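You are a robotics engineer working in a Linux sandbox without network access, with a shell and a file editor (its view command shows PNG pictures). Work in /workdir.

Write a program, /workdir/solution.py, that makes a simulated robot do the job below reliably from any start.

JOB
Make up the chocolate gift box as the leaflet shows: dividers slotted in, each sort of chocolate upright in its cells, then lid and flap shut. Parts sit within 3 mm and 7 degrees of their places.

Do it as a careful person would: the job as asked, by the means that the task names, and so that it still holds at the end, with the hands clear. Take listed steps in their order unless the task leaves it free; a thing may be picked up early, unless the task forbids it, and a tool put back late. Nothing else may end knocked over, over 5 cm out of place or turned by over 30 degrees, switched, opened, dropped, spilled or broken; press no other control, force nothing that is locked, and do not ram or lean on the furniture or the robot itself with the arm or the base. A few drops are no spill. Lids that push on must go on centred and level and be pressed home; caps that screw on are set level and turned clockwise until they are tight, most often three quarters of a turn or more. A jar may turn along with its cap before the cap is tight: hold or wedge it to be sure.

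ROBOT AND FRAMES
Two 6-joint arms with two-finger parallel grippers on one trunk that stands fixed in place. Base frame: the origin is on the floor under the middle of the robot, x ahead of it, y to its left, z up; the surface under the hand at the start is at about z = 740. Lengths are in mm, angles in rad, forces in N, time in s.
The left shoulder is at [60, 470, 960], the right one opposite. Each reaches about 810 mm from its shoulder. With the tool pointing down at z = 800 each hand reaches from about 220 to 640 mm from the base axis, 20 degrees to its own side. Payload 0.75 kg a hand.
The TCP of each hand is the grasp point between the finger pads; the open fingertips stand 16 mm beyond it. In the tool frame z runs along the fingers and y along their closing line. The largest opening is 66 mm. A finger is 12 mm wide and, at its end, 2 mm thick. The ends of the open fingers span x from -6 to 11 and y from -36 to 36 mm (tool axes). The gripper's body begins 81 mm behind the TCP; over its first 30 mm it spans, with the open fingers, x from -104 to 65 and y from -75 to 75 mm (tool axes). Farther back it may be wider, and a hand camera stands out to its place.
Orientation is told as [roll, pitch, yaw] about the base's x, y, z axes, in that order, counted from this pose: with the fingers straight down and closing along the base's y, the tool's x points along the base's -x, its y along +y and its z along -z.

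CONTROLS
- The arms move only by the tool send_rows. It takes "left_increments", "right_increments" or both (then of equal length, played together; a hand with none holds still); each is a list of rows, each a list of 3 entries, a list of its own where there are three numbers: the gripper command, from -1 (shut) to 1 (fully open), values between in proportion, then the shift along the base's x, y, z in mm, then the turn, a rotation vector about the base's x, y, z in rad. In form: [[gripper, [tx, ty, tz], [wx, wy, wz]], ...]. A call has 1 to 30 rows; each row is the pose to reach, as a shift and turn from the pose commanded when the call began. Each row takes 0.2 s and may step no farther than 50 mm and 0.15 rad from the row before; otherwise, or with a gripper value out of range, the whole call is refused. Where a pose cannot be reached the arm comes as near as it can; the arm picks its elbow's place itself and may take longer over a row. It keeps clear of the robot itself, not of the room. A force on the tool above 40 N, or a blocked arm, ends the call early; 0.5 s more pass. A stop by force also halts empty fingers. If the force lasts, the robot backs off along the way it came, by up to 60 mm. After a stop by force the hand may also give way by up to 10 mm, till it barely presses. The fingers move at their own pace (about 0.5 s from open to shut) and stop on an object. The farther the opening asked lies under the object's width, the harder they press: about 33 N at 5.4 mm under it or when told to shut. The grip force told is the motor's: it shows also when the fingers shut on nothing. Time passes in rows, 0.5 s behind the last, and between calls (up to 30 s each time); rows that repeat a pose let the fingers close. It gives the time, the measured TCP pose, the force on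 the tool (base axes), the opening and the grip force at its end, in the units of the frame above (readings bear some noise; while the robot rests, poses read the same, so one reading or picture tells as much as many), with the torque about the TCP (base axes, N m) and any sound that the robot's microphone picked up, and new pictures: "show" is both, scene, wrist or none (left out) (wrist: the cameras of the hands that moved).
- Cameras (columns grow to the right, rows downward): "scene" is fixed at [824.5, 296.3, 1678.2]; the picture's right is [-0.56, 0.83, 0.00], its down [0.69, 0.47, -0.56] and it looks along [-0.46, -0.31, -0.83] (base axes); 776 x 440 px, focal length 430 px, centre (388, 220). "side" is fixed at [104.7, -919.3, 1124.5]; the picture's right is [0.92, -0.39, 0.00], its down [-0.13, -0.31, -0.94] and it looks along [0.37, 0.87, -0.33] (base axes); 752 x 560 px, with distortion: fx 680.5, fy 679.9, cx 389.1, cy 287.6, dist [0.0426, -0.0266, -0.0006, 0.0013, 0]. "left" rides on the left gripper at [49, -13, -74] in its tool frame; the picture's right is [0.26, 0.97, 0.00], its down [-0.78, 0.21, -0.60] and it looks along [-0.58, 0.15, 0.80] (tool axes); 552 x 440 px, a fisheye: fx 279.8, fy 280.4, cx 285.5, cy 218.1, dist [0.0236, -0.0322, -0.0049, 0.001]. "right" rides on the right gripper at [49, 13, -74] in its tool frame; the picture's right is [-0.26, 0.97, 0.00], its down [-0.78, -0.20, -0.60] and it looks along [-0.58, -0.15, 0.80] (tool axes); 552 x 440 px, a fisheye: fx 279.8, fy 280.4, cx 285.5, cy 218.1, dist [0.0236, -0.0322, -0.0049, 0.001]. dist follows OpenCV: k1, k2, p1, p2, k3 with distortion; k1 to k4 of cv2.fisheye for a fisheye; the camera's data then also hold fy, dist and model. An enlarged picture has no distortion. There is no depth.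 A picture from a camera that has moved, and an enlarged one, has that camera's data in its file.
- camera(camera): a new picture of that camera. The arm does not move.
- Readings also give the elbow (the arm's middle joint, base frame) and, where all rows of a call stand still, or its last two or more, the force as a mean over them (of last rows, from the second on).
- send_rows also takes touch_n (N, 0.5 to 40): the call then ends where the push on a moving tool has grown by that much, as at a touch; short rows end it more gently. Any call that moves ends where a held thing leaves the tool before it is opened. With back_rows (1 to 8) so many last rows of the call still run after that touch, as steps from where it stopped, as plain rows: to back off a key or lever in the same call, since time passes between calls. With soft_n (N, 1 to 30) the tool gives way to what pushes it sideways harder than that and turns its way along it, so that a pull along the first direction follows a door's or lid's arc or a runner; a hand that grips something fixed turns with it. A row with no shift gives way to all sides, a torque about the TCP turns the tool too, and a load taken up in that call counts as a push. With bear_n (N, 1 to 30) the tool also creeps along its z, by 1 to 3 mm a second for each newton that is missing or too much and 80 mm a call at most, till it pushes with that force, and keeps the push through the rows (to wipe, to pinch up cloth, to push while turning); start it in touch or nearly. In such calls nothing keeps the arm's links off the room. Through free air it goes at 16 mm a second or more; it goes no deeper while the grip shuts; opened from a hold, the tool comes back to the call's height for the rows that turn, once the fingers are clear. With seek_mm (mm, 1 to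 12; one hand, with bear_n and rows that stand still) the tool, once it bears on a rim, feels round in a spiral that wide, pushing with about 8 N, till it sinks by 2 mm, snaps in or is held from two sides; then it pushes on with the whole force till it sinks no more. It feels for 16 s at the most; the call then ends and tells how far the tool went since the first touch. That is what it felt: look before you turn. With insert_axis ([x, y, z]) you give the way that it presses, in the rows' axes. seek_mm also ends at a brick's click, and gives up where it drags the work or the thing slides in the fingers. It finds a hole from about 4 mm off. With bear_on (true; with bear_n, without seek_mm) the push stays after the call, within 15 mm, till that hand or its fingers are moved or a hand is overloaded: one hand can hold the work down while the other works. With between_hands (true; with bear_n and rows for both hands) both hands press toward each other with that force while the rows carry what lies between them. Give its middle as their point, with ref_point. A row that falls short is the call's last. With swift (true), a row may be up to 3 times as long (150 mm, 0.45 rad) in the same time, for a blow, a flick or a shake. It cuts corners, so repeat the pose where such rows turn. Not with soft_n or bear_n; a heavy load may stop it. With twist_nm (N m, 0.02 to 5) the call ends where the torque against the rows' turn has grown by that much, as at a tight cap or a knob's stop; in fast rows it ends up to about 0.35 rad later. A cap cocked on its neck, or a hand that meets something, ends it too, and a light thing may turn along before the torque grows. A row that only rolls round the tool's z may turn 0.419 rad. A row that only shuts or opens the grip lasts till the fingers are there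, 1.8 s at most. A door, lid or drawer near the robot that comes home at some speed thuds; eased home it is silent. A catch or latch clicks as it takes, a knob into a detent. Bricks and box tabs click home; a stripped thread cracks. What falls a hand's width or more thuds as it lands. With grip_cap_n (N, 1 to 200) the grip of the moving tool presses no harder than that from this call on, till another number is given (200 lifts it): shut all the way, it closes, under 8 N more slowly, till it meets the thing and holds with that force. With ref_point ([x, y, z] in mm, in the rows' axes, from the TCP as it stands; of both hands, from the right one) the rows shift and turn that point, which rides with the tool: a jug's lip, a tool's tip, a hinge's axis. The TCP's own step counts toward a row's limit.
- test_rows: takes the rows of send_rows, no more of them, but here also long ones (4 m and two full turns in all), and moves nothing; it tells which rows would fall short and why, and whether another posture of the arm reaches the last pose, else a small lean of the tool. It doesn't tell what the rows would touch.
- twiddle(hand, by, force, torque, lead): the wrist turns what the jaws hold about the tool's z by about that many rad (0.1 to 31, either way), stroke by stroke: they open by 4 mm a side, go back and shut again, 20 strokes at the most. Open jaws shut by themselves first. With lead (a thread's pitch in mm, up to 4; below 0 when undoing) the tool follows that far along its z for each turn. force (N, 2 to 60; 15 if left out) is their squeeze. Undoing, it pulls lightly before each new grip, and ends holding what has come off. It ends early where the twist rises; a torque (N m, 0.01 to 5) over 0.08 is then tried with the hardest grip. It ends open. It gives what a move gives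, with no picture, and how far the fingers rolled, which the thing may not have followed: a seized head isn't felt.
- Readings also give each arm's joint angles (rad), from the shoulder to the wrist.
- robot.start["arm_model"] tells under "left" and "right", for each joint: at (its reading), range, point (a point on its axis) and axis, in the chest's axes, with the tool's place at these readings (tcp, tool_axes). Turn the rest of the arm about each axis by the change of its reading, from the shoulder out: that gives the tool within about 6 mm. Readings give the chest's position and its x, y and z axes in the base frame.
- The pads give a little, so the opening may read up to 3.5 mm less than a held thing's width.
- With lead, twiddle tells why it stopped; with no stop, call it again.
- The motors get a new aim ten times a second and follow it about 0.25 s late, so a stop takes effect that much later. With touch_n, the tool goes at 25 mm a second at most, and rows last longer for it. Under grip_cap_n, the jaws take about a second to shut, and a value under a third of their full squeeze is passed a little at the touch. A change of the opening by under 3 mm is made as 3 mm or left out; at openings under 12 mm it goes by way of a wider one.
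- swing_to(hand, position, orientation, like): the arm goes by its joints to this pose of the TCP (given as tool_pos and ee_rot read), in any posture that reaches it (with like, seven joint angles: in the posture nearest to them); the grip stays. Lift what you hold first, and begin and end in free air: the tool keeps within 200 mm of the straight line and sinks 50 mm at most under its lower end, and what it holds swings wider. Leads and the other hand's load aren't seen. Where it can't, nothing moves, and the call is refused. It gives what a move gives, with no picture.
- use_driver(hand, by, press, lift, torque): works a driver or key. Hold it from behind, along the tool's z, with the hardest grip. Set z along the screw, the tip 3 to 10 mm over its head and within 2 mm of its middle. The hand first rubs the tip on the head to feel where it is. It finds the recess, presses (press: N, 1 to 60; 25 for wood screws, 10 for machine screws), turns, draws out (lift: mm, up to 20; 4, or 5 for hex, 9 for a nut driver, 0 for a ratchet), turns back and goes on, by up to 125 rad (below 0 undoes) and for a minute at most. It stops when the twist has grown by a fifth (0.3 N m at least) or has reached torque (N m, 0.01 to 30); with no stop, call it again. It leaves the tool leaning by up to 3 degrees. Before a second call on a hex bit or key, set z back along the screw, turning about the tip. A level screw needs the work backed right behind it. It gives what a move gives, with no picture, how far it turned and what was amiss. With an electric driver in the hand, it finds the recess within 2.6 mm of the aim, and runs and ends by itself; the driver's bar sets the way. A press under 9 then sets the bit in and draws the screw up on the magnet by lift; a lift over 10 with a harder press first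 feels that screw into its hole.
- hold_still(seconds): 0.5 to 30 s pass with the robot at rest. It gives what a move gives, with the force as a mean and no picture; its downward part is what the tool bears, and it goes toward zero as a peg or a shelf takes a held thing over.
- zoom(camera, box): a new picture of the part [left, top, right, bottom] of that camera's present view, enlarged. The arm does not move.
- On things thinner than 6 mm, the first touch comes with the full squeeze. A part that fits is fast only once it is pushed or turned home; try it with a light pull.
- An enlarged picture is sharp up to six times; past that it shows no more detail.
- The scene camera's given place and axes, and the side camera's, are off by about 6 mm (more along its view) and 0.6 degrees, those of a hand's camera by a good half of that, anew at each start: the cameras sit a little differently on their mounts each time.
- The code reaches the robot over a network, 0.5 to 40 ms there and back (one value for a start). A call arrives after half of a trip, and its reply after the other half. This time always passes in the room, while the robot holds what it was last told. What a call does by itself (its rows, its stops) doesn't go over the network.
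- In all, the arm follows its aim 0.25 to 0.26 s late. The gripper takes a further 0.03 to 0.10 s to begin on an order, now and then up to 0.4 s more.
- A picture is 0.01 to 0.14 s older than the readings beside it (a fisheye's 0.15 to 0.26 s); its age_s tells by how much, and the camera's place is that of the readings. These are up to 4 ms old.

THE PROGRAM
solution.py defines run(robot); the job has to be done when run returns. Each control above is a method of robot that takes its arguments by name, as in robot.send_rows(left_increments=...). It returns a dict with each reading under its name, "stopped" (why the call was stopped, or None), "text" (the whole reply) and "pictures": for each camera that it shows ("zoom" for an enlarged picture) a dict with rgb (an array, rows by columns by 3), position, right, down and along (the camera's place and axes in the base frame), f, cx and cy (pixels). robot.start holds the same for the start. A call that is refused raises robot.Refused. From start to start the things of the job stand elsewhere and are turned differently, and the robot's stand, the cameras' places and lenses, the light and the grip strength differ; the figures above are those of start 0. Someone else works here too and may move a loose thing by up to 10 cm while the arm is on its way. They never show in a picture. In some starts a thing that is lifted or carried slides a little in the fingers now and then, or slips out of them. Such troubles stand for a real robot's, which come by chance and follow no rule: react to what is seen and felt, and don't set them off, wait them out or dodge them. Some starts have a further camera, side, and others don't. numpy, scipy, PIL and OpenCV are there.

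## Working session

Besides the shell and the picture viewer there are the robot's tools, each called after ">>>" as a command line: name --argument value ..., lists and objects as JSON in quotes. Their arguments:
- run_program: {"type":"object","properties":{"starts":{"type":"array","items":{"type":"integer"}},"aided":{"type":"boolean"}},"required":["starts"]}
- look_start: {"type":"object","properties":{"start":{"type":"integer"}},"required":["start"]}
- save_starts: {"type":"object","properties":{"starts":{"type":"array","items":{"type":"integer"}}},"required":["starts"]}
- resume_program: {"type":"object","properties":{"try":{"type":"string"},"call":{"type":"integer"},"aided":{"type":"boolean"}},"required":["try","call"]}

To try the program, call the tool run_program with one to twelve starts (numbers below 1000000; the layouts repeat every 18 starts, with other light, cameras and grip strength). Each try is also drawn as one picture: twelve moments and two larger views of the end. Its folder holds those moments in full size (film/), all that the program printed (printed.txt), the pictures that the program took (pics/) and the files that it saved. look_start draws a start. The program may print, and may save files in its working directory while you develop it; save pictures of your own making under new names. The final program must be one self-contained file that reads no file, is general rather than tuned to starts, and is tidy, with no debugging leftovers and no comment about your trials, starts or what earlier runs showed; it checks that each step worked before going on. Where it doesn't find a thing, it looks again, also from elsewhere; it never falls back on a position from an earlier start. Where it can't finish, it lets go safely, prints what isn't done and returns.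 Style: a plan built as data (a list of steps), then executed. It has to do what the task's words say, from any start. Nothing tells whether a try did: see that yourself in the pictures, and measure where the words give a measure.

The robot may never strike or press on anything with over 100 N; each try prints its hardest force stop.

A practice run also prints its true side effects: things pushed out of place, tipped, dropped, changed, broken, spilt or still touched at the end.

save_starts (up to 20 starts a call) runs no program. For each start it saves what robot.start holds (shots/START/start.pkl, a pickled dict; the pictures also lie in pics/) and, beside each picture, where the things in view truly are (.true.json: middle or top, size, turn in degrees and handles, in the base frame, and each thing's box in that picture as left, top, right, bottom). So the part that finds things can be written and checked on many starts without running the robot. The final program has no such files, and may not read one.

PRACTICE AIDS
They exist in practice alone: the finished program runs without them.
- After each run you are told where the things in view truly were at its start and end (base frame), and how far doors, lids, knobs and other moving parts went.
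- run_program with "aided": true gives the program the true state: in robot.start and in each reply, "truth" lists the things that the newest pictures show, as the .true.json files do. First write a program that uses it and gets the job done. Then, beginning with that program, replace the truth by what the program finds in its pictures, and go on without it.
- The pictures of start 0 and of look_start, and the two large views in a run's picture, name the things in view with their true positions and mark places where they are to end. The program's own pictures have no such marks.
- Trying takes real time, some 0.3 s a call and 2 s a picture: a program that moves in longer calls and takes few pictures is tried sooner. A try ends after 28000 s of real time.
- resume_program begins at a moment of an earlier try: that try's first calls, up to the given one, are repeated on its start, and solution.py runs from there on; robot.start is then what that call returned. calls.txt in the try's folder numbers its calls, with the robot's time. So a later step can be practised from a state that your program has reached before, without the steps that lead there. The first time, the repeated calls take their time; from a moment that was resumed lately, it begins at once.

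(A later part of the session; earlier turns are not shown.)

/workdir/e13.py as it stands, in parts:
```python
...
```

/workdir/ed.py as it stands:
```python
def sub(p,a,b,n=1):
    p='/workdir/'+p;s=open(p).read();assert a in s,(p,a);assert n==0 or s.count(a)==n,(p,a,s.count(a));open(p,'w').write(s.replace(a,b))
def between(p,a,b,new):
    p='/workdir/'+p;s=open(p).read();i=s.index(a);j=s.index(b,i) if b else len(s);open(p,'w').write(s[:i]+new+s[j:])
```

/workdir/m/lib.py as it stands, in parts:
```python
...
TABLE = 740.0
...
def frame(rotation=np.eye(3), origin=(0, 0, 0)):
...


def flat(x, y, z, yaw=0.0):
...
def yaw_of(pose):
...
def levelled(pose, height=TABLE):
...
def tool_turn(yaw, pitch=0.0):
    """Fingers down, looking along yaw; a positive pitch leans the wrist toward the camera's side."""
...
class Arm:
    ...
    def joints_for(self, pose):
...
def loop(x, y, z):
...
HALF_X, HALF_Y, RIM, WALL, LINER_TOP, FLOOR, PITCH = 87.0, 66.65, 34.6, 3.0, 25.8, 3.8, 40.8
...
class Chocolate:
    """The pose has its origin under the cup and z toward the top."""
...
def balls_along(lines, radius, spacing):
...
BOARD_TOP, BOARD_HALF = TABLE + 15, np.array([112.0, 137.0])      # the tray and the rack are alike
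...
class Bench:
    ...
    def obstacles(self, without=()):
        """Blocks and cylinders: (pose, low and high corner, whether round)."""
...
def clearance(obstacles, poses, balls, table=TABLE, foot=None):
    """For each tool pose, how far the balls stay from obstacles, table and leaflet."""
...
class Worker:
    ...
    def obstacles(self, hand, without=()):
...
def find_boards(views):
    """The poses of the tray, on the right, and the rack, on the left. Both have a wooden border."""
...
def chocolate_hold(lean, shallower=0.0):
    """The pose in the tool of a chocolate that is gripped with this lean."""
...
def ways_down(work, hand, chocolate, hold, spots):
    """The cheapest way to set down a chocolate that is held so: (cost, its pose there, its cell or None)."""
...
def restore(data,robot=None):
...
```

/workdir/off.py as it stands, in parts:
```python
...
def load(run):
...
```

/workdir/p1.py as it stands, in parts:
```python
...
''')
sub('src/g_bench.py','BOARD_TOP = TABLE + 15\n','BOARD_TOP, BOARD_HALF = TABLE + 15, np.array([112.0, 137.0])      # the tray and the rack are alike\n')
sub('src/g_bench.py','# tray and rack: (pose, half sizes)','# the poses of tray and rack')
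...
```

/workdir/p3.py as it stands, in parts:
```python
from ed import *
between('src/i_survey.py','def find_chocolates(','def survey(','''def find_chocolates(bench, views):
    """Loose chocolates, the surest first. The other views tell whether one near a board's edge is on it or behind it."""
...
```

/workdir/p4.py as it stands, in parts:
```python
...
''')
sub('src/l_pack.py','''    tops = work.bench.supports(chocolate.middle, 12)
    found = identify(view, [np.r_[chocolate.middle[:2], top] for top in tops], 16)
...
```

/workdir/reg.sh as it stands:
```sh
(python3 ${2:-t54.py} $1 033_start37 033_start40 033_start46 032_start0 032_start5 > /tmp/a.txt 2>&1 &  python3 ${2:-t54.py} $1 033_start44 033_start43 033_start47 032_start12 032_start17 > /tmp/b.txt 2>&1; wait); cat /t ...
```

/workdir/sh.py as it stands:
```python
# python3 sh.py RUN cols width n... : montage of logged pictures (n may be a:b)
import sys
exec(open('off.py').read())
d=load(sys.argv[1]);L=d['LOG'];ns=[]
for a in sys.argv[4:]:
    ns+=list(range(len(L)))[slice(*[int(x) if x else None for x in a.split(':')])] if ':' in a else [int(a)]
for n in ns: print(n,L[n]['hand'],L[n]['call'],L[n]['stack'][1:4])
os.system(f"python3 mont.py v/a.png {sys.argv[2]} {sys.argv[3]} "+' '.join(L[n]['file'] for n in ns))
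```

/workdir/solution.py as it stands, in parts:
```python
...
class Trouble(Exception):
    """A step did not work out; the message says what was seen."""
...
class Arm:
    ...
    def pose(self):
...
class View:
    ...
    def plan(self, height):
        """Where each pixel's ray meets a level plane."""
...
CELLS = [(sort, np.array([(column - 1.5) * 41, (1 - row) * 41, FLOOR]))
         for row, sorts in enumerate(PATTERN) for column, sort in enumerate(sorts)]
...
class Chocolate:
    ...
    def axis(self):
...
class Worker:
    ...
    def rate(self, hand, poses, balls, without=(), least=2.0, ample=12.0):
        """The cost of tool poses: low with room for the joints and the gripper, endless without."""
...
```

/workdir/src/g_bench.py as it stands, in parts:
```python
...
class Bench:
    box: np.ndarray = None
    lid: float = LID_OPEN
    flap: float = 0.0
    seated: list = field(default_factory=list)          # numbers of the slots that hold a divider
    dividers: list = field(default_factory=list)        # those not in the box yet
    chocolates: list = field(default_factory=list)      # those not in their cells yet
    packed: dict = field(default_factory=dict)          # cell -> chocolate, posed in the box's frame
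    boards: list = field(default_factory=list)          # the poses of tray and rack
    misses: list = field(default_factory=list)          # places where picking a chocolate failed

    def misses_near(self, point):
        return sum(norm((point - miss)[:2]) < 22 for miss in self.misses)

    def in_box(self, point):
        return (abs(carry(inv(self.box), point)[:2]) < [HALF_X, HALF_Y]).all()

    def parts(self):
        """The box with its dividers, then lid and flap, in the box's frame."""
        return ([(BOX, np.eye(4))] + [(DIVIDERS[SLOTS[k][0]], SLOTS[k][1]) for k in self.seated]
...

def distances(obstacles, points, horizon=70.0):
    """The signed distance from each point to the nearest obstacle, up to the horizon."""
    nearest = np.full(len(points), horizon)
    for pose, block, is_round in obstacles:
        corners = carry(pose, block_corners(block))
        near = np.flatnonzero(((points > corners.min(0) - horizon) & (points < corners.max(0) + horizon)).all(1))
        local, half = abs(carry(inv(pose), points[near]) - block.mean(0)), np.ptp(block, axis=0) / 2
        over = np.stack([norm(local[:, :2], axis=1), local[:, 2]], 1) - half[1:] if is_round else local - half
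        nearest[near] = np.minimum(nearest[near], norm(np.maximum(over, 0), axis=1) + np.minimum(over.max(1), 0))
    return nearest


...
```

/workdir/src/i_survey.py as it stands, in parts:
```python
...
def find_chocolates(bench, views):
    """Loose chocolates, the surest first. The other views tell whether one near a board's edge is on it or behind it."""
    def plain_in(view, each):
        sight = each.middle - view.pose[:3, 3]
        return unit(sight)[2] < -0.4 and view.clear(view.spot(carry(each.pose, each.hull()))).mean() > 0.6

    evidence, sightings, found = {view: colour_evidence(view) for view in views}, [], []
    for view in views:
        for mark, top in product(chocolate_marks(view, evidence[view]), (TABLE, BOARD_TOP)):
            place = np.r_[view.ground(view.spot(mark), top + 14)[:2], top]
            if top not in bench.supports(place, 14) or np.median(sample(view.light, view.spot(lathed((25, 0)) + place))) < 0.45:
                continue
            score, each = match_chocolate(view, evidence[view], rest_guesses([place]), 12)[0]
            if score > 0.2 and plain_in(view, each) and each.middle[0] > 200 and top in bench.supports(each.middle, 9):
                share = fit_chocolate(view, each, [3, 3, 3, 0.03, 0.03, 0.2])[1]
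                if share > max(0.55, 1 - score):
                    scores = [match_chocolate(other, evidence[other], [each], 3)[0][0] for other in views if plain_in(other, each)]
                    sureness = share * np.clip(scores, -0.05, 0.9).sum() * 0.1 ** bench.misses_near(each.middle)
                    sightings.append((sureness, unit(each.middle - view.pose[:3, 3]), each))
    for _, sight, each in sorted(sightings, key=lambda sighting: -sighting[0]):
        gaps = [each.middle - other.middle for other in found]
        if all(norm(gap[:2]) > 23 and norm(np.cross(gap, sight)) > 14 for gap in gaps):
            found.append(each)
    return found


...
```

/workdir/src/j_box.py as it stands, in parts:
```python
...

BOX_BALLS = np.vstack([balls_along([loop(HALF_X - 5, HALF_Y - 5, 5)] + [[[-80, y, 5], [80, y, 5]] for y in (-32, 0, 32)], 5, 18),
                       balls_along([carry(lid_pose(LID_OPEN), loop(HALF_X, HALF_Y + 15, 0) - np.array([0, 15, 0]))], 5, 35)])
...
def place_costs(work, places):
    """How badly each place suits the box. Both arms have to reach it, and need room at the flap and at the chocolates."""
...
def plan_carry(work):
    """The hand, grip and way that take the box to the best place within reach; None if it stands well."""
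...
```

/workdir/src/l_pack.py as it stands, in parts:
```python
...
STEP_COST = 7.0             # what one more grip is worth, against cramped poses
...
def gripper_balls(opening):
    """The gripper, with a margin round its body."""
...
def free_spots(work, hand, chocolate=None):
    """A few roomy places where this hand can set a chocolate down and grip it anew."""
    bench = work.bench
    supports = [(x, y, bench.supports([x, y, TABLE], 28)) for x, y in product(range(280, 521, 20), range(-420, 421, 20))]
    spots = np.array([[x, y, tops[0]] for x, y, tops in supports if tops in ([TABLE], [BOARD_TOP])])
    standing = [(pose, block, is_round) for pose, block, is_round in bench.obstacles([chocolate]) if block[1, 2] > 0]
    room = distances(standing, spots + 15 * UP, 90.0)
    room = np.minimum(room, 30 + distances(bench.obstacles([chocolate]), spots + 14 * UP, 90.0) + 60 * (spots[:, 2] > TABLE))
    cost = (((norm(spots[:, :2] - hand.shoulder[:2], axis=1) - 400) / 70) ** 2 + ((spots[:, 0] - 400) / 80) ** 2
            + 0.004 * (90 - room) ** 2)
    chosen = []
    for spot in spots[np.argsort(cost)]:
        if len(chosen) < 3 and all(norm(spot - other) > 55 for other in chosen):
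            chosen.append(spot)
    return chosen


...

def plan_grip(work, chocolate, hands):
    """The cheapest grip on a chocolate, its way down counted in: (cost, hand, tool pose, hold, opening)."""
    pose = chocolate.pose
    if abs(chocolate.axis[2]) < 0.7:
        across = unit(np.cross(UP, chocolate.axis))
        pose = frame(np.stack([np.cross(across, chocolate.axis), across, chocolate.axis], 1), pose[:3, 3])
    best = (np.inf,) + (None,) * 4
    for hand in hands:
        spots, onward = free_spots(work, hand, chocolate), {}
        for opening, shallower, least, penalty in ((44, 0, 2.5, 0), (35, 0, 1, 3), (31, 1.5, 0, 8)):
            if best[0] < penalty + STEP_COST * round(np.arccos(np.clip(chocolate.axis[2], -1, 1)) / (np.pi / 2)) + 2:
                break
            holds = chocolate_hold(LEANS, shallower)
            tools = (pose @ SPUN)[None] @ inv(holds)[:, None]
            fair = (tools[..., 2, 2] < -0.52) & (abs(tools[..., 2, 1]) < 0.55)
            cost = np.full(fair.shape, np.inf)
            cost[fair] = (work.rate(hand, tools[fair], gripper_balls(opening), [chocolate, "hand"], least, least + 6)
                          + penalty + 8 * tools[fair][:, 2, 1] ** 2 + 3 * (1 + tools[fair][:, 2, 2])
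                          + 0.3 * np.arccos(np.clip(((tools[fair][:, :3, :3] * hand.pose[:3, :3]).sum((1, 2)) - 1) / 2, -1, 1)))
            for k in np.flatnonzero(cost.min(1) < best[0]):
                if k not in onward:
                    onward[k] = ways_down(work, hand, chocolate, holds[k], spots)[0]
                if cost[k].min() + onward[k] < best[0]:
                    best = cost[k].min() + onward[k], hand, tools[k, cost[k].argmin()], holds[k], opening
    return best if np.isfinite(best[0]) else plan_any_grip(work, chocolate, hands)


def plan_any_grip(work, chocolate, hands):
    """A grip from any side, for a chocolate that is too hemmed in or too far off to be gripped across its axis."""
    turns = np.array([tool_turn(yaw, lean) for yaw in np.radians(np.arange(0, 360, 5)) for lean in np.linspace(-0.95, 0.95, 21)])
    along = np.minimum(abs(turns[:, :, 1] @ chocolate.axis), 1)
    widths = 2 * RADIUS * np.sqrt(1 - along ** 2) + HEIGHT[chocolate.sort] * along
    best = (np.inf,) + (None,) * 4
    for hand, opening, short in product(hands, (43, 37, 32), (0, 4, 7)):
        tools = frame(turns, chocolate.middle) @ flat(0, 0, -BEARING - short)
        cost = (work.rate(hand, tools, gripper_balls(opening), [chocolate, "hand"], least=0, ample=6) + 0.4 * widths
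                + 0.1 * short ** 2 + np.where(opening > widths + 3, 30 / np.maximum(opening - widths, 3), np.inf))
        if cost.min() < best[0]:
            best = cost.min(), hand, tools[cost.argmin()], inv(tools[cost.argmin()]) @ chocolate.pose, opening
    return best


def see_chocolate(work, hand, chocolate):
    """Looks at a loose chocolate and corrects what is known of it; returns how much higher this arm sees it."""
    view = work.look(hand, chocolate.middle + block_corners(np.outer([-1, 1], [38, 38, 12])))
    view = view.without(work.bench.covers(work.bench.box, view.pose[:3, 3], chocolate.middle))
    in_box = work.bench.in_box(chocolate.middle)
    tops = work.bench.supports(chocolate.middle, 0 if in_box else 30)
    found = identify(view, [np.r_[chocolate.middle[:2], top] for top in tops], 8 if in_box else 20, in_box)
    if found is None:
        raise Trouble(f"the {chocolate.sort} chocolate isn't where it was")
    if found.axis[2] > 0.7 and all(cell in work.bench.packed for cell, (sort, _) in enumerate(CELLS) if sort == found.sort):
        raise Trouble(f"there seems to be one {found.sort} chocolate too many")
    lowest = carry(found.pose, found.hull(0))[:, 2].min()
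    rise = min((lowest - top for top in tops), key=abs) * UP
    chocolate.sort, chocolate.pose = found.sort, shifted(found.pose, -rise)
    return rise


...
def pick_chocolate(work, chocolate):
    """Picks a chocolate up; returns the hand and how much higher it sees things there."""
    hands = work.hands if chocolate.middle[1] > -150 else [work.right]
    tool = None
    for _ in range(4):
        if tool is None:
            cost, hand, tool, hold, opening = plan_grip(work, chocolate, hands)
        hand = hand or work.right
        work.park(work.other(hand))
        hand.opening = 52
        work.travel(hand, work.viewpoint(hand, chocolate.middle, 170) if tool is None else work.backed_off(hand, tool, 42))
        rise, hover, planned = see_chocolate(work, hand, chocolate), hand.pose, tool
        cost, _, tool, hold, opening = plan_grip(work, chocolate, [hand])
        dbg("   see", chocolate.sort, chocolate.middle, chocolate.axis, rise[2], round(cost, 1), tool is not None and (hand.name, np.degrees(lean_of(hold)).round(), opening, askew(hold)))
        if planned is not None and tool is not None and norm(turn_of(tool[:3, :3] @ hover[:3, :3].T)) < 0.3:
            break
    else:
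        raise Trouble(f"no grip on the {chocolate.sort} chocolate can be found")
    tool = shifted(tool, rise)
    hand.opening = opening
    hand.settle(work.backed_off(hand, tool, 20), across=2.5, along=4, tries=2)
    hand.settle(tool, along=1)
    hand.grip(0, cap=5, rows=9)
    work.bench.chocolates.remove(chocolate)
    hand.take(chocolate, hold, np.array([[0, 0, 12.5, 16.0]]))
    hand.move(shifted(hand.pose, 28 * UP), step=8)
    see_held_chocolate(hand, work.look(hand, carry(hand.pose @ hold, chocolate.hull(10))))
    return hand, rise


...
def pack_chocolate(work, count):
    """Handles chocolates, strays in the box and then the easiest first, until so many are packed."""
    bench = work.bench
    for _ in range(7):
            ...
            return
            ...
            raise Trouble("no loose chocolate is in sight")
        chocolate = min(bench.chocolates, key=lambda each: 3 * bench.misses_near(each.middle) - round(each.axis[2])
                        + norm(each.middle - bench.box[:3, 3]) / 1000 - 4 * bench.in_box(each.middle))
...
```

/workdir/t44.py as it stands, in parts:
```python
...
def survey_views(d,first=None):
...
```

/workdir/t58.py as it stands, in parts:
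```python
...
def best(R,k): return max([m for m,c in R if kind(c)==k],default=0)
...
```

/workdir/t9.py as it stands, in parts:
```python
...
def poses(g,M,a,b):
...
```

View /workdir/v/a.png

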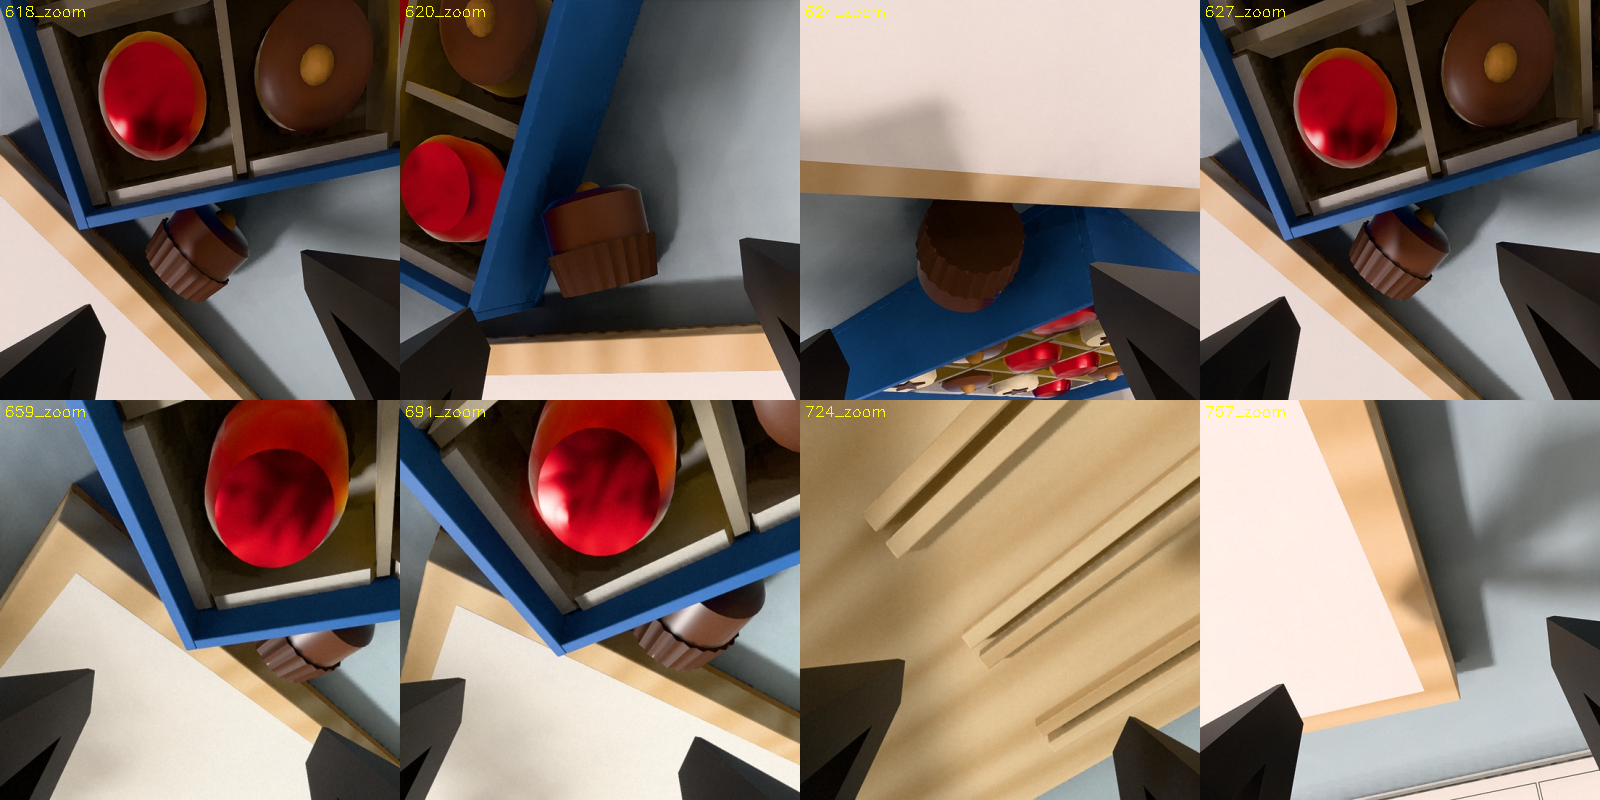

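```bash
cd /workdir && python3 - <<'EOF'
from ed import *
sub('src/l_pack.py','''def plan_grip(work, chocolate, hands):
    """The cheapest grip on a chocolate, its way down counted in: (cost, hand, tool pose, hold, opening)."""''','''def turning_cost(hand, tools, loyalty):
    """What it costs to turn the hand to these poses. A wide turn asks for a new look, and costs the loyalty."""
    angles = np.arccos(np.clip(((tools[:, :3, :3] * hand.pose[:3, :3]).sum((1, 2)) - 1) / 2, -1, 1))
    return 0.3 * angles + loyalty * (angles > 0.28)


def plan_grip(work, chocolate, hands, loyalty=0):
    """The cheapest grip on a chocolate, its way down counted in: (cost, hand, tool pose, hold, opening)."""''')
sub('src/l_pack.py','''                          + 0.3 * np.arccos(np.clip(((tools[fair][:, :3, :3] * hand.pose[:3, :3]).sum((1, 2)) - 1) / 2, -1, 1)))''','''                          + turning_cost(hand, tools[fair], loyalty))''')
sub('src/l_pack.py','''    return best if np.isfinite(best[0]) else plan_any_grip(work, chocolate, hands)
''','''    if best[0] < 6 * STEP_COST:
        return best
    return min(best, plan_any_grip(work, chocolate, hands, loyalty), key=lambda plan: plan[0])
''')
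sub('src/l_pack.py','def plan_any_grip(work, chocolate, hands):','def plan_any_grip(work, chocolate, hands, loyalty):')
sub('src/l_pack.py','''        cost = (work.rate(hand, tools, gripper_balls(opening), [chocolate, "hand"], least=0, ample=6) + 0.4 * widths
                + 0.1 * short ** 2 + np.where(opening > widths + 3, 30 / np.maximum(opening - widths, 3), np.inf))''','''        cost = (work.rate(hand, tools, gripper_balls(opening), [chocolate, "hand"], least=0, ample=6)
                + turning_cost(hand, tools, loyalty) + 4 * STEP_COST + 0.4 * widths + 0.1 * short ** 2
                + np.where(opening > widths + 3, 30 / np.maximum(opening - widths, 3), np.inf))''')
sub('src/l_pack.py','''    tool = None
    for _ in range(4):''','''    tool = None
    for loyalty in (2, 12, 50, 50, 50):''')
sub('src/l_pack.py','plan_grip(work, chocolate, [hand])','plan_grip(work, chocolate, [hand], loyalty * (planned is not None))')
sub('src/l_pack.py','''    if found is None:
        raise Trouble(f"the {chocolate.sort} chocolate isn't where it was")
    if found.axis[2] > 0.7 and all(cell in work.bench.packed for cell, (sort, _) in enumerate(CELLS) if sort == found.sort):
        raise Trouble(f"there seems to be one {found.sort} chocolate too many")
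''','''    wanted = [sort for cell, (sort, _) in enumerate(CELLS) if cell not in work.bench.packed]
    if found is None or found.axis[2] > 0.7 and found.sort not in wanted:
        work.bench.phantoms.append(chocolate.middle)
        raise Trouble(f"the {chocolate.sort} chocolate isn't where it was")
''')
sub('src/g_bench.py','''    def misses_near(self, point):
        return sum(norm((point - miss)[:2]) < 22 for miss in self.misses)

''','')
sub('src/g_bench.py','''# places where picking a chocolate failed
''','''# places where picking a chocolate failed
    phantoms: list = field(default_factory=list)        # places where a close look showed none after all
''')
sub('src/g_bench.py','''def distances(obstacles''','''def count_near(places, point):
    return sum(norm((point - place)[:2]) < 22 for place in places)


def distances(obstacles''')
sub('src/l_pack.py','3 * bench.misses_near(each.middle)','3 * count_near(bench.misses, each.middle)')
sub('src/i_survey.py','0.1 ** bench.misses_near(each.middle)','0.2 ** count_near(bench.phantoms, each.middle)')
EOF
./mk.sh dev.py e13.py r.py; grep -n "misses_near" -r src *.py | grep -v solution.py | head
```

```text
p3.py:19:                    sureness = share * np.clip(scores, -0.05, 0.9).sum() * 0.1 ** bench.misses_near(each.middle)
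```

>>> resume_program --try "033_start44" --call 562 --aided true

```text
start 44: the program ran to its end; ended at 1371 s after 134 calls; force stops 0; side effects: none; picture: runs/036_start44/film.png
truly, at the start (base frame, mm): chocolate gift box middle [402.0, 124.0, 757.0], turned 48.0 degrees; long divider middle [529.0, 446.0, 766.0], turned -84.0 degrees; long divider middle [487.0, 441.0, 766.0], turned -84.0 degrees; short divider middle [445.0, 437.0, 766.0], turned -84.0 degrees; short divider middle [403.0, 433.0, 766.0], turned -84.0 degrees; short divider middle [362.0, 429.0, 766.0], turned -84.0 degrees; foiled chocolate middle [508.0, -94.0, 768.0], turned -161.0 degrees; star chocolate middle [531.0, -261.0, 767.0], turned -179.0 degrees; nut chocolate middle [576.0, -263.0, 752.0], turned 145.0 degrees; star chocolate middle [475.0, -348.0, 753.0], turned 175.0 degrees; nut chocolate middle [558.0, -77.0, 767.0], turned 38.0 degrees; foiled chocolate middle [320.0, -257.0, 753.0], turned -32.0 degrees; foiled chocolate middle [587.0, -210.0, 753.0], turned 63.0 degrees; nut chocolate middle [548.0, -148.0, 767.0], turned -82.0 degrees; star chocolate middle [468.0, -234.0, 767.0], turned 12.0 degrees; nut chocolate middle [403.0, -7.0, 753.0], turned 7.0 degrees
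truly, at the end (base frame, mm): chocolate gift box middle [365.0, 80.0, 757.0], turned -47.0 degrees; long divider middle [350.0, 66.0, 755.0], turned -47.0 degrees; long divider middle [380.0, 94.0, 755.0], turned -47.0 degrees; short divider middle [337.0, 110.0, 755.0], turned -137.0 degrees; short divider middle [365.0, 80.0, 755.0], turned -137.0 degrees; short divider middle [392.0, 50.0, 755.0], turned -137.0 degrees; foiled chocolate middle [351.0, 96.0, 757.0], turned -148.0 degrees; star chocolate middle [293.0, 97.0, 756.0], turned 149.0 degrees; nut chocolate middle [407.0, 32.0, 756.0], turned 143.0 degrees; star chocolate middle [349.0, 37.0, 756.0], turned 33.0 degrees; nut chocolate middle [410.0, 92.0, 756.0], turned 52.0 degrees; foiled chocolate middle [379.0, 63.0, 757.0], turned 145.0 degrees; foiled chocolate middle [376.0, 6.0, 757.0], turned 30.0 degrees; nut chocolate middle [323.0, 125.0, 756.0], turned -53.0 degrees; star chocolate middle [437.0, 60.0, 756.0], turned 23.0 degrees; nut chocolate middle [321.0, 67.0, 756.0], turned -24.0 degrees
pack chocolate 12: the right arm stopped: stopped in row 11 (right hand): the held thing left the tool; the commanded pose is now the measured one
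```

```bash
cd /workdir; grep -v 'placed' runs/036_start44/dbg.txt | cut -c1-200 | head -60; python3 sh.py 036_start44 4 400 0:8
```

```text
   see nut [409.6  -8.3 754.3] [-0.1  1.   0.1] 0.2679813654733607 28.4 ('right', np.float64(113.0), 31, np.False_)
   see nut [407.2 -10.1 753.7] [-0.1  1.   0. ] -0.9268328934156216 41.1 ('right', np.float64(-135.0), 31, np.False_)
   see star [406.8  -5.5 757.7] [-0.1  1.   0. ] -1.8742413581211395 99.3 ('right', np.float64(93.0), 43, np.True_)
   see nut [409.6  -8.2 754.1] [-0.1  1.   0.1] 0.6769694460804203 49.0 ('right', np.float64(84.0), 43, np.True_)
      settle right 1 [ 2.3  0.2 10.7] call 573
      settle right 4 [1.7 1.9 6.1] call 577
      grip right 0.0 31.2 6.8 [408.8  -9.6 770.8] call 578
!! Trouble('the right arm stopped: stopped in row 11 (right hand): the held thing left the tool; the commanded pose is now the measured one') ['pack_chocolate', 'set_on_spot', 'travel', 'travel', 'fol
   see nut [536.6 -17.4 753.7] [ 0.7  0.7 -0. ] 3.211137939169248 22.9 ('left', np.float64(90.0), 35, np.False_)
      settle left 1 [2.  0.8 6.1] call 613
      settle left 1 [0.8 0.1 5.7] call 614
      grip left 0.0 26.0 6.3 [533.6 -12.2 769.8] call 615
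   hold [1.1 0.  0.7] [90.  90.4] 1.0 1
      settle left 1 [0.7 0.3 5.8] call 620
      grip left 40.0 40.0 0.1 [417.8 342.7 786.8] call 621
   see nut [411.3 336.4 768.5] [-0.5  0.9 -0. ] 4.101988447554845 9.5 ('left', np.float64(53.0), 44, np.False_)
      settle left 1 [1.  0.7 7.5] call 625
      settle left 4 [0.6 0.3 6.4] call 629
      grip left 0.0 26.2 6.5 [405.  347.9 784.3] call 630
   hold [ 1.5 -0.1 -0. ] [52.5 52.5] 0.99 1
      settle left 3 [1.3 1.7 3.6] call 636
      grip left 40.2 40.3 0.2 [425.6 391.9 788.8] call 637
   see nut [425.7 399.4 770.4] [0.3 0.  1. ] 1.8087536463813194 2.3 ('left', np.float64(-7.0), 44, np.False_)
      settle left 1 [1.2 1.  3.3] call 641
      settle left 1 [1.  0.7 5.8] call 642
      grip left 0.0 26.2 7.1 [429.7 401.5 791.6] call 643
   hold [-0.3 -0.  -1.2] [-7.5 -7.7] 1.0 1
   hold [-0.1 -0.1  0.2] [-7.7 -7.8] 0.96 1
      settle left 1 [0.8 0.5 4.4] call 649
      settle left 1 [0.4 0.3 3.6] call 651
   cell [-0.2  0.2  4.7 -0.1 -0.1  0.1] 26.0 yaw -45
      grip left 29.6 29.9 0.0 [295.8  51.3 783. ] call 652
== choc12 call 655 pic 25 t 1248.5 real 228 cpu 33
== insp call 660 pic 26 t 1264.5 real 243 cpu 37
   stroke left 1.1 [-0.  -0.8 -0.6] [-0.  -0.6  0.8] [-68.  158.1 124.1]
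      grip left 0.0 34.1 0.0 [337.9  94.8 925.1] call 665
      settle left 0 [0.8 1.  6.9] call 667
    1299.7 heard: thud
   lid [0.9, 0.92, 0.51] [100.  73.  45.  21.  15.  20.   8.   9.  20.] 1.0 0.0 0.0 [334.2  74.2]
== lid call 672 pic 28 t 1308.3 real 281 cpu 39
   stroke right 1.0 [ 0.   0.3 -1. ] [-0.  -1.  -0.3] [  0.  -87.4  68.5]
      grip right 0.0 46.0 0.1 [335.8  51.8 914.4] call 677
      settle right 2 [1.1 0.4 3.3] call 680
   flap 2 False
   lid [0.76, 0.79, 0.3] [100.  36.  24.  20.  12.   6.   0.   0.   0.] 1.0 0.0 0.0 [358.6  81.6]
   stroke right 1.1 [ 0.   0.3 -1. ] [-0.  -1.  -0.3] [  0.  -87.4  68.5]
      grip right 0.0 45.8 0.0 [354.1  45.5 923.1] call 688
      settle right 1 [1.5 1.3 4.6] call 690
    1357.8 heard: click
   flap 5 True
   lid [0.81, 0.83, 0.64] [100.  39.  21.  15.  12.   9.   0.   0.   0.] 0.07 0.0 1.5707963267948966 [367.6  82.5]
== flap call 695 pic 32 t 1363.8 real 338 cpu 42
0 right 564 ['see_chocolate', 'pick_chocolate', 'pack_chocolate']
1 right 566 ['see_chocolate', 'pick_chocolate', 'pack_chocolate']
2 right 569 ['see_chocolate', 'pick_chocolate', 'pack_chocolate']
3 right 572 ['see_chocolate', 'pick_chocolate', 'pack_chocolate']
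4 right 580 ['pick_chocolate', 'pack_chocolate', 'g']
5 right 586 ['look_at_box', 'look_into_box', 'take_stock']
6 right 588 ['look_down', 'survey', 'take_stock']
7 right 590 ['look_down', 'survey', 'take_stock']
```

View /workdir/v/a.png

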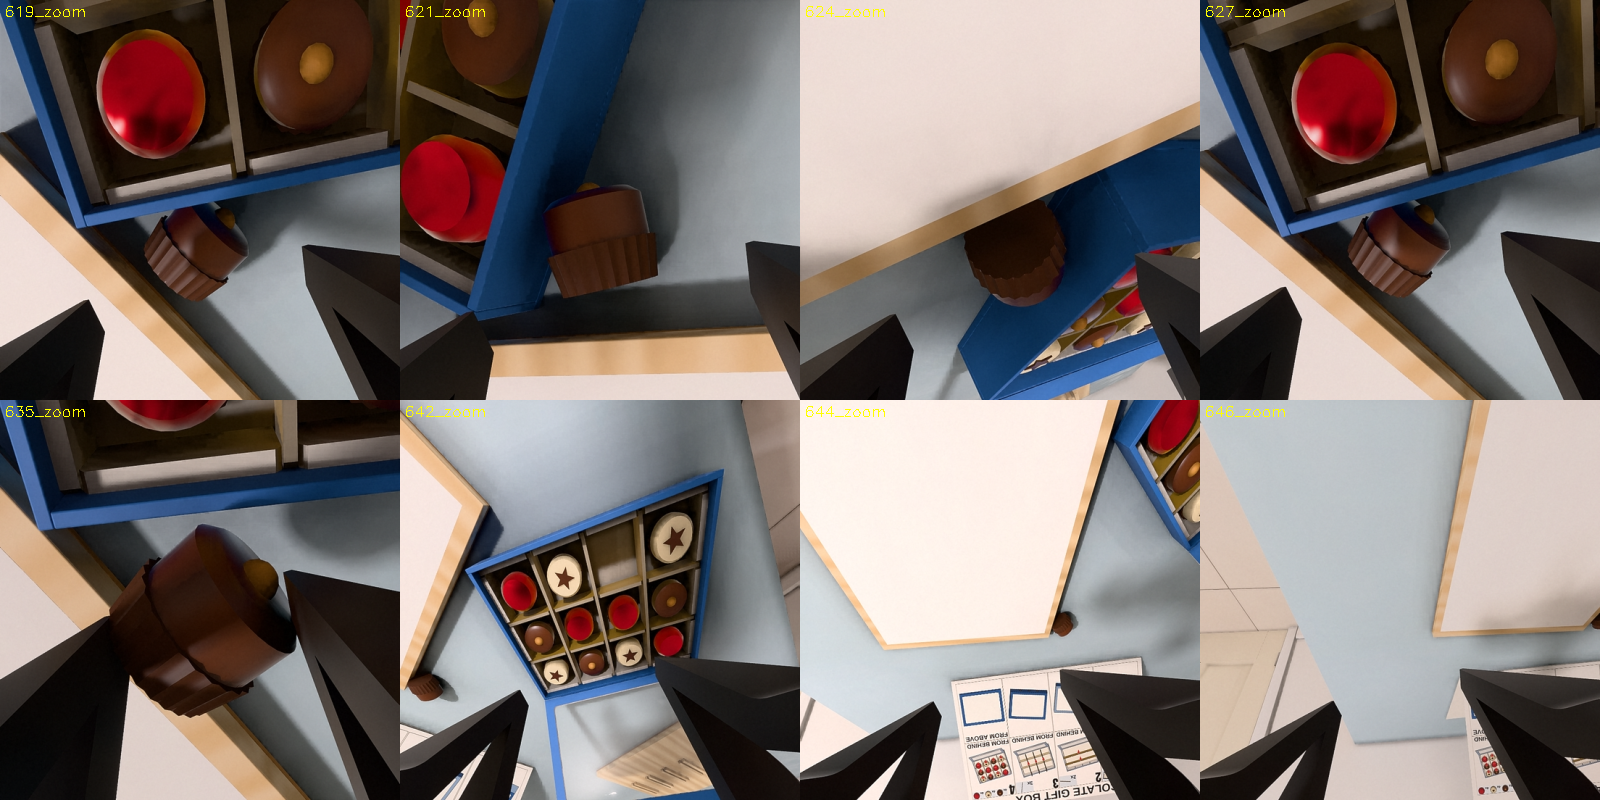

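```bash
cd /workdir && for r in runs/0[23]*; do if grep -q '   flap' $r/dbg.txt 2>/dev/null; then echo $r $(grep '   flap\|   lid' $r/dbg.txt | sed 's/   lid .*\] \([0-9.]*\) \([0-9.]*\) \([0-9.]*\) \(\[.*\]\)/\4/' | tr -s ' '); fi; done; cat src/d_solids.py | sed -n 1,75p; python3 sh.py 036_start44 3 500 28:32
```

```text
runs/031_start3 [345. 32.8] flap 2 True [349.7 37.1]
runs/032_start0 [331.9 16.6] flap 2 True [335.5 27.3]
runs/032_start12 [337.3 9.3] flap 2 True [340.4 15.4]
runs/032_start5 [331.5 41.1] flap 2 True [337.2 47. ]
runs/033_start37 [340.5 19.7] flap 2 True [343.9 23.5]
runs/033_start46 [335.3 14.4] flap 2 True [335. 19.8]
runs/033_start47 [334.2 48. ] flap 2 True [336.8 54.5]
runs/036_start44 [334.2 74.2] flap 2 False [358.6 81.6] flap 5 True [367.6 82.5]


# ------------------------------------------------------------------ the box and its dividers

BLUE, PLAIN, GOLD = 1, 0, -1


@dataclass
class Solid:
    """Blocks (low and high corner), the tone of their faces along x, y and z, and points on edges."""
    blocks: np.ndarray
    tones: np.ndarray
    points: np.ndarray
    directions: np.ndarray

    def cast(self, pose, rays):
        """Distance along each camera ray, and the tone that it meets."""
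        eye, rays = inv(pose)[:3, 3], rays @ pose[:3, :3]
        crossings = (self.blocks - eye)[None] / np.where(abs(rays) < 1e-9, 1e-9, rays)[:, None, None]
        entries = crossings.min(2)
        near, far = entries.max(2), crossings.max(2).min(2)
        near = np.where((far >= near) & (near > 0), near, np.inf)
        rows, block = np.arange(len(rays)), near.argmin(1)
        tone = self.tones[block, entries[rows, block].argmax(1)]
        return near[rows, block], np.where(np.isfinite(near[rows, block]), tone, PLAIN)


def solid(blocks, tones, outlines, spacing=4.0):
    points, directions = [], []
    for outline in outlines:
        for a, b in zip(np.array(outline, float), np.array(outline[1:], float)):
            count = max(2, int(norm(b - a) / spacing))
            points += [a + (b - a) * (k + 1) / (count + 1) for k in range(count)]
            directions += [unit(b - a)] * count
    return Solid(np.array(blocks, float), np.array([np.broadcast_to(tone, 3) for tone in tones]),
                 np.array(points), np.array(directions))


def ring(x, y, wide, low, high):
    """The four blocks of a rectangular frame."""
    return [[[-x, -y, low], [x, wide - y, high]], [[-x, y - wide, low], [x, y, high]],
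            [[-x, -y, low], [wide - x, y, high]], [[x - wide, -y, low], [x, y, high]]]


def loop(x, y, z):
    return [[x, y, z], [x, -y, z], [-x, -y, z], [-x, y, z], [x, y, z]]


# The box's frame: origin on the table, x along its length, y toward the hinge.
HALF_X, HALF_Y, RIM, WALL, LINER_TOP, FLOOR, PITCH = 87.0, 66.65, 34.6, 3.0, 25.8, 3.8, 40.8
BOX = solid(ring(HALF_X, HALF_Y, WALL, 0, RIM) + ring(HALF_X - WALL, HALF_Y - WALL, 3.2, 0, LINER_TOP)
            + [[[WALL - HALF_X, WALL - HALF_Y, 0], [HALF_X - WALL, HALF_Y - WALL, FLOOR]]],
            [BLUE] * 4 + [PLAIN] * 5,
            [loop(HALF_X, HALF_Y, RIM)[:4], loop(HALF_X, HALF_Y, 0), loop(HALF_X - WALL, HALF_Y - WALL, RIM),
             loop(HALF_X - WALL, HALF_Y - WALL, LINER_TOP)]
            + [[[x, y, 0], [x, y, RIM]] for x, y, _ in loop(HALF_X, HALF_Y, 0)[:4]])
LID = solid(ring(HALF_X, HALF_Y, 9.0, 0, 3.4), [(PLAIN, PLAIN, BLUE)] * 4,
            [loop(x, y, z) for x, y in ((HALF_X, HALF_Y), (HALF_X - 9, HALF_Y - 9)) for z in (0, 3.4)], 8.0)
FLAP = solid([[[-86, -31, 0], [86, 0, 2.5]]], [BLUE],
             [[[-86, 0, z], [-86, -31, z], [86, -31, z], [86, 0, z]] for z in (0, 2.5)], 8.0)
LID_OPEN, FLAP_SHUT = 2.09, np.pi / 2


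def lid_pose(angle):
    return nudge([0, HALF_Y, RIM + 0.4, -angle, 0, 0]) @ flat(0, -HALF_Y, 0)


def flap_pose(lid_angle, angle):
    return lid_pose(lid_angle) @ nudge([0, -HALF_Y, 1.5, angle, 0, 0])


def solid_edges(view, model, pose, reach, beside=()):
    """Finds a solid's visible edges between different tones; beside lists other (solid, pose) pairs.

    Within a short reach any change of colour counts: that is more exact, and gold looks pale at a glancing angle.
28 right 676 ['look_down', 'begin_stroke', 'shut_flap']
29 right 685 ['look_down', 'see_lid', 'shut_flap']
30 right 687 ['look_down', 'begin_stroke', 'shut_flap']
31 right 695 ['look_down', 'see_lid', 'shut_flap']
```

View /workdir/v/a.png

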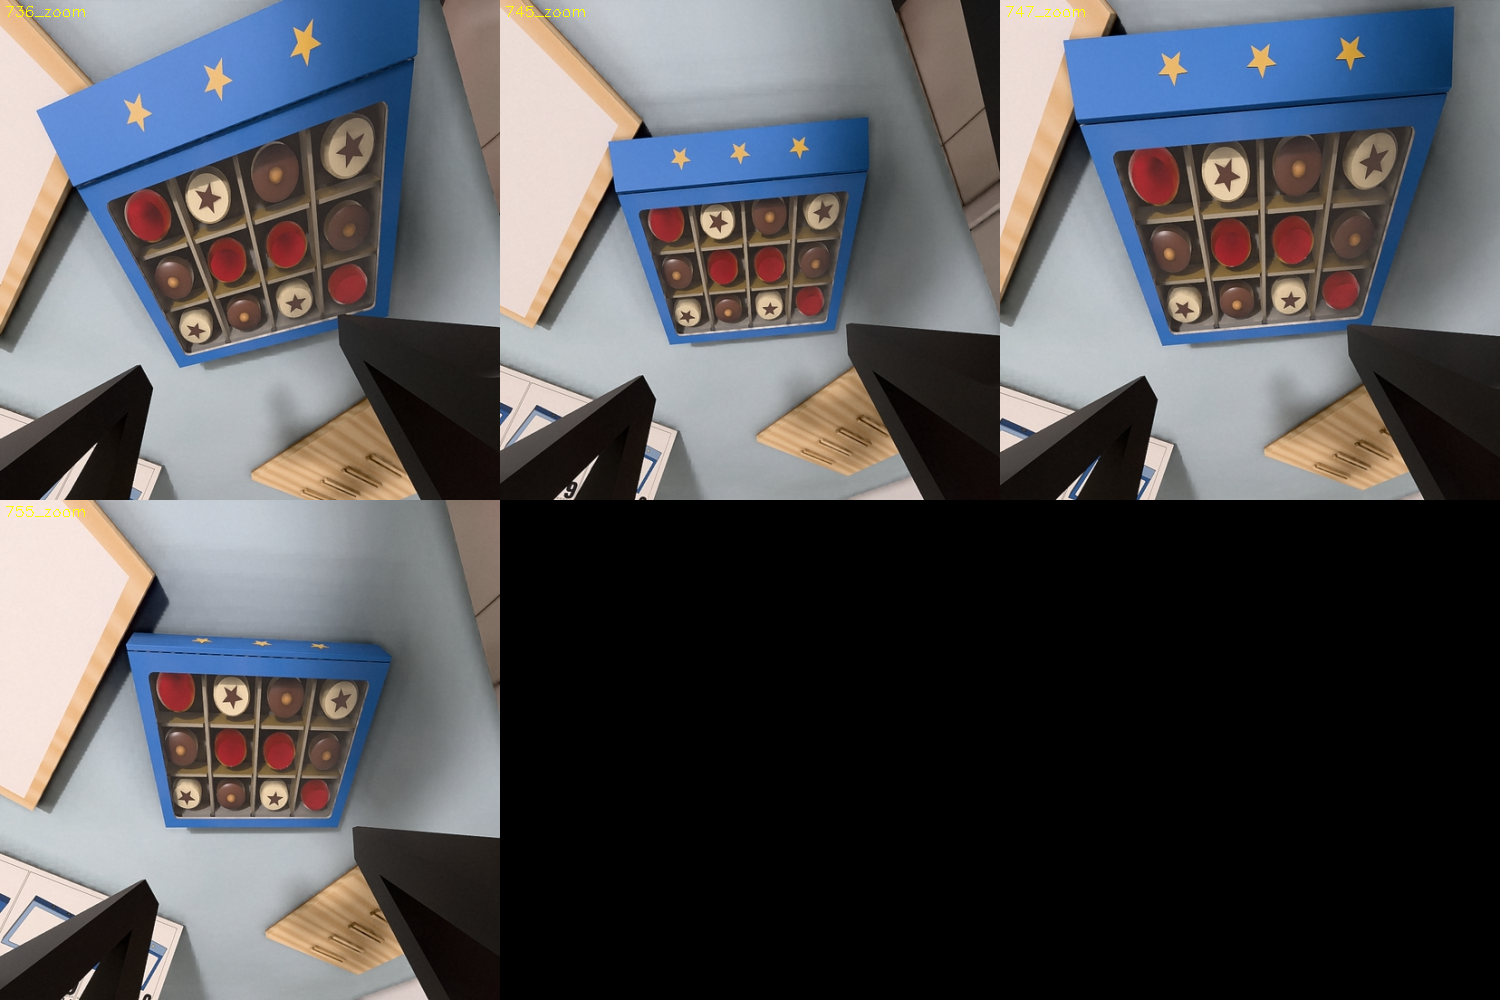

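```bash
cd /workdir && python3 - <<'EOF'
from ed import *
sub('src/j_box.py','''BOX_BALLS = np.vstack([balls_along([loop(HALF_X - 5, HALF_Y - 5, 5)] + [[[-80, y, 5], [80, y, 5]] for y in (-32, 0, 32)], 5, 18),''','''# The box as balls: its bottom with the room that the flap needs to swing, and the open lid.
BOX_BALLS = np.vstack([balls_along([loop(HALF_X - 5, HALF_Y - 5, 5)] + [[[-82, y, 5], [82, y, 5]] for y in (-80, -32, 0, 32)], 5, 18),''')
sub('src/l_pack.py','''    spots = np.array([[x, y, tops[0]] for x, y, tops in supports if tops in ([TABLE], [BOARD_TOP])])''','''    spots = np.array([[x, y, tops[0]] for x, y, tops in supports
                      if tops == [TABLE] or tops == [BOARD_TOP] and y < bench.box[1, 3]])''')
sub('src/l_pack.py','"""A few roomy places where this hand can set a chocolate down and grip it anew."""','"""A few roomy places on the table or the tray where this hand can set a chocolate down and grip it anew."""')
EOF
cat > t61.py <<'EOF'
# box carry plans from logged surveys
import sys
exec(open('off.py').read());exec(open('t44.py').read().split("exec(open('off.py').read())")[1].split("if __name__")[0])
for run in sys.argv[2:]:
    d=load(run)
    if 'survey' not in d['CK']: continue
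    w=restore(d['CK']['survey'][1]);V=survey_views(d)[1];w.bench.boards=find_boards(V);s=f'{run} {w.bench.box[:2,3]} {np.degrees(yaw_of(w.bench.box)):.0f}'
    for h in w.hands: h.joints=h.joints_for(frame(tool_turn(0.1*h.side),[300,480*h.side,940]))
    for k in range(5):
        try: p=plan_carry(w)
        except Trouble as t: s+=str(t);break
        if p is None: break
        w.bench.box=levelled(p[2][-1]);s+=f' -{p[0].name}-> {w.bench.box[:2,3]} {np.degrees(yaw_of(w.bench.box)):.0f}'
    print(s,'cost',place_costs(w,w.bench.box[None]).round(1),'gap',clearance(w.bench.obstacles(['box']),w.bench.box[None],BOX_BALLS,table=0,foot=0))
EOF
sh reg.sh x t61.py
```

```text
033_37 [405.9  58.3] 37 -left-> [344.  44.] -30 cost [6.2] gap [20.9]
033_40 [435.9  63.6] -23 -left-> [332.  32.] -30 cost [5.9] gap [14.6]
033_46 [428.6  31.2] 27 -left-> [344.  20.] -30 cost [3.9] gap [28.]
032_0 [462.7  34.5] -80 -left-> [344.  20.] -30 cost [3.9] gap [28.]
032_5 [405.7  61.3] 7 -left-> [356.  56.] -30 cost [7.2] gap [29.4]
033_44 [402.3 124.3] 49 -left-> [332. 104.] -30 cost [16.3] gap [16.]
033_43 [416.   26.5] -92 -right-> [344.  20.] -30 cost [3.9] gap [28.]
033_47 [411.7  86.5] 78 -left-> [344.  56.] -30 cost [7.9] gap [19.7]
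032_12 [407.2  41.7] 33 -left-> [344.  32.] -40 cost [5.4] gap [24.8]
032_17 [385.2  77.3] -71 -left-> [332.  56.] -30 cost [8.3] gap [16.]
```

```bash
cd /workdir && cat > t62.py <<'EOF'
exec(open('off.py').read())
import json
for s in range(18):
    T=json.load(open(glob.glob(f'shots/{s}/pics/*scene.true.json')[0]));T=T if isinstance(T,list) else T['things']
    b=[t for t in T if 'box' in t['name']][0];print(s,b['centre'][:2],b['yaw'],end='; ')
print()
d=load('036_start44');w=restore(d['CK']['choc12'][1]);full=dict(w.bench.packed);w.bench.chocolates=[]
for box in (flat(333,74,740,-.52),flat(332,104,740,-.52),flat(332,128,740,-.52),flat(344,104,740,-.7)):
    w.bench.box=box;out=[]
    for cell in range(12):
        w.bench.packed={k:v for k,v in full.items() if k!=cell};c=Chocolate(CELLS[cell][0],flat(400,-300,740))
        r=[(ways_down(w,w.right,c,chocolate_hold(l),[])[0],l) for l in np.radians(np.arange(-30,31,7.5))]
        out.append('%.1f/%d/%d'%(min(r)[0],np.degrees(min(r)[1]),sum(np.isfinite(x[0]) for x in r)))
    print(box[:2,3],out)
EOF
python3 t62.py
```

```text
0 [475.0, 34.0] -80.0; 1 [395.0, 68.0] 39.0; 2 [465.0, 182.0] -119.0; 3 [481.0, 5.0] 111.0; 4 [446.0, 55.0] -23.0; 5 [409.0, 64.0] 6.0; 6 [401.0, 5.0] -65.0; 7 [411.0, 27.0] -92.0; 8 [402.0, 124.0] 48.0; 9 [515.0, 105.0] 83.0; 10 [432.0, 30.0] 27.0; 11 [411.0, 86.0] 77.0; 12 [407.0, 43.0] 33.0; 13 [368.0, 20.0] -40.0; 14 [423.0, 37.0] -113.0; 15 [398.0, 46.0] -166.0; 16 [394.0, 142.0] 110.0; 17 [384.0, 78.0] -71.0; 
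[333.  74.] ['3.7/-29/4', '3.5/-22/4', '3.4/-22/4', '3.5/-22/4', '2.3/-14/8', '2.2/-14/8', '2.2/-14/8', '2.2/-14/8', '2.2/0/8', '1.8/0/9', '1.8/0/9', '1.9/0/9']
[332. 104.] ['4.9/-29/2', '4.5/-29/2', '4.3/-29/2', '4.5/-29/2', '3.2/-22/6', '3.1/-22/6', '3.2/-22/6', '3.2/-22/6', '2.6/-14/7', '2.6/-7/8', '2.5/-7/8', '2.6/-14/8']
[332. 128.] ['inf/-29/0', 'inf/-29/0', '7.1/-29/1', 'inf/-29/0', '3.9/-29/4', '3.9/-22/4', '3.6/-22/4', '3.8/-22/4', '3.0/-14/5', '2.9/-14/7', '2.8/-14/8', '2.7/-14/8']
[344. 104.] ['7.2/-29/1', '5.2/-29/2', '4.5/-29/2', '4.6/-29/4', '3.4/-29/4', '3.1/-22/5', '2.9/-22/6', '3.3/-22/6', '2.7/-14/5', '2.7/-14/7', '2.6/-7/7', '2.6/-7/9']
```

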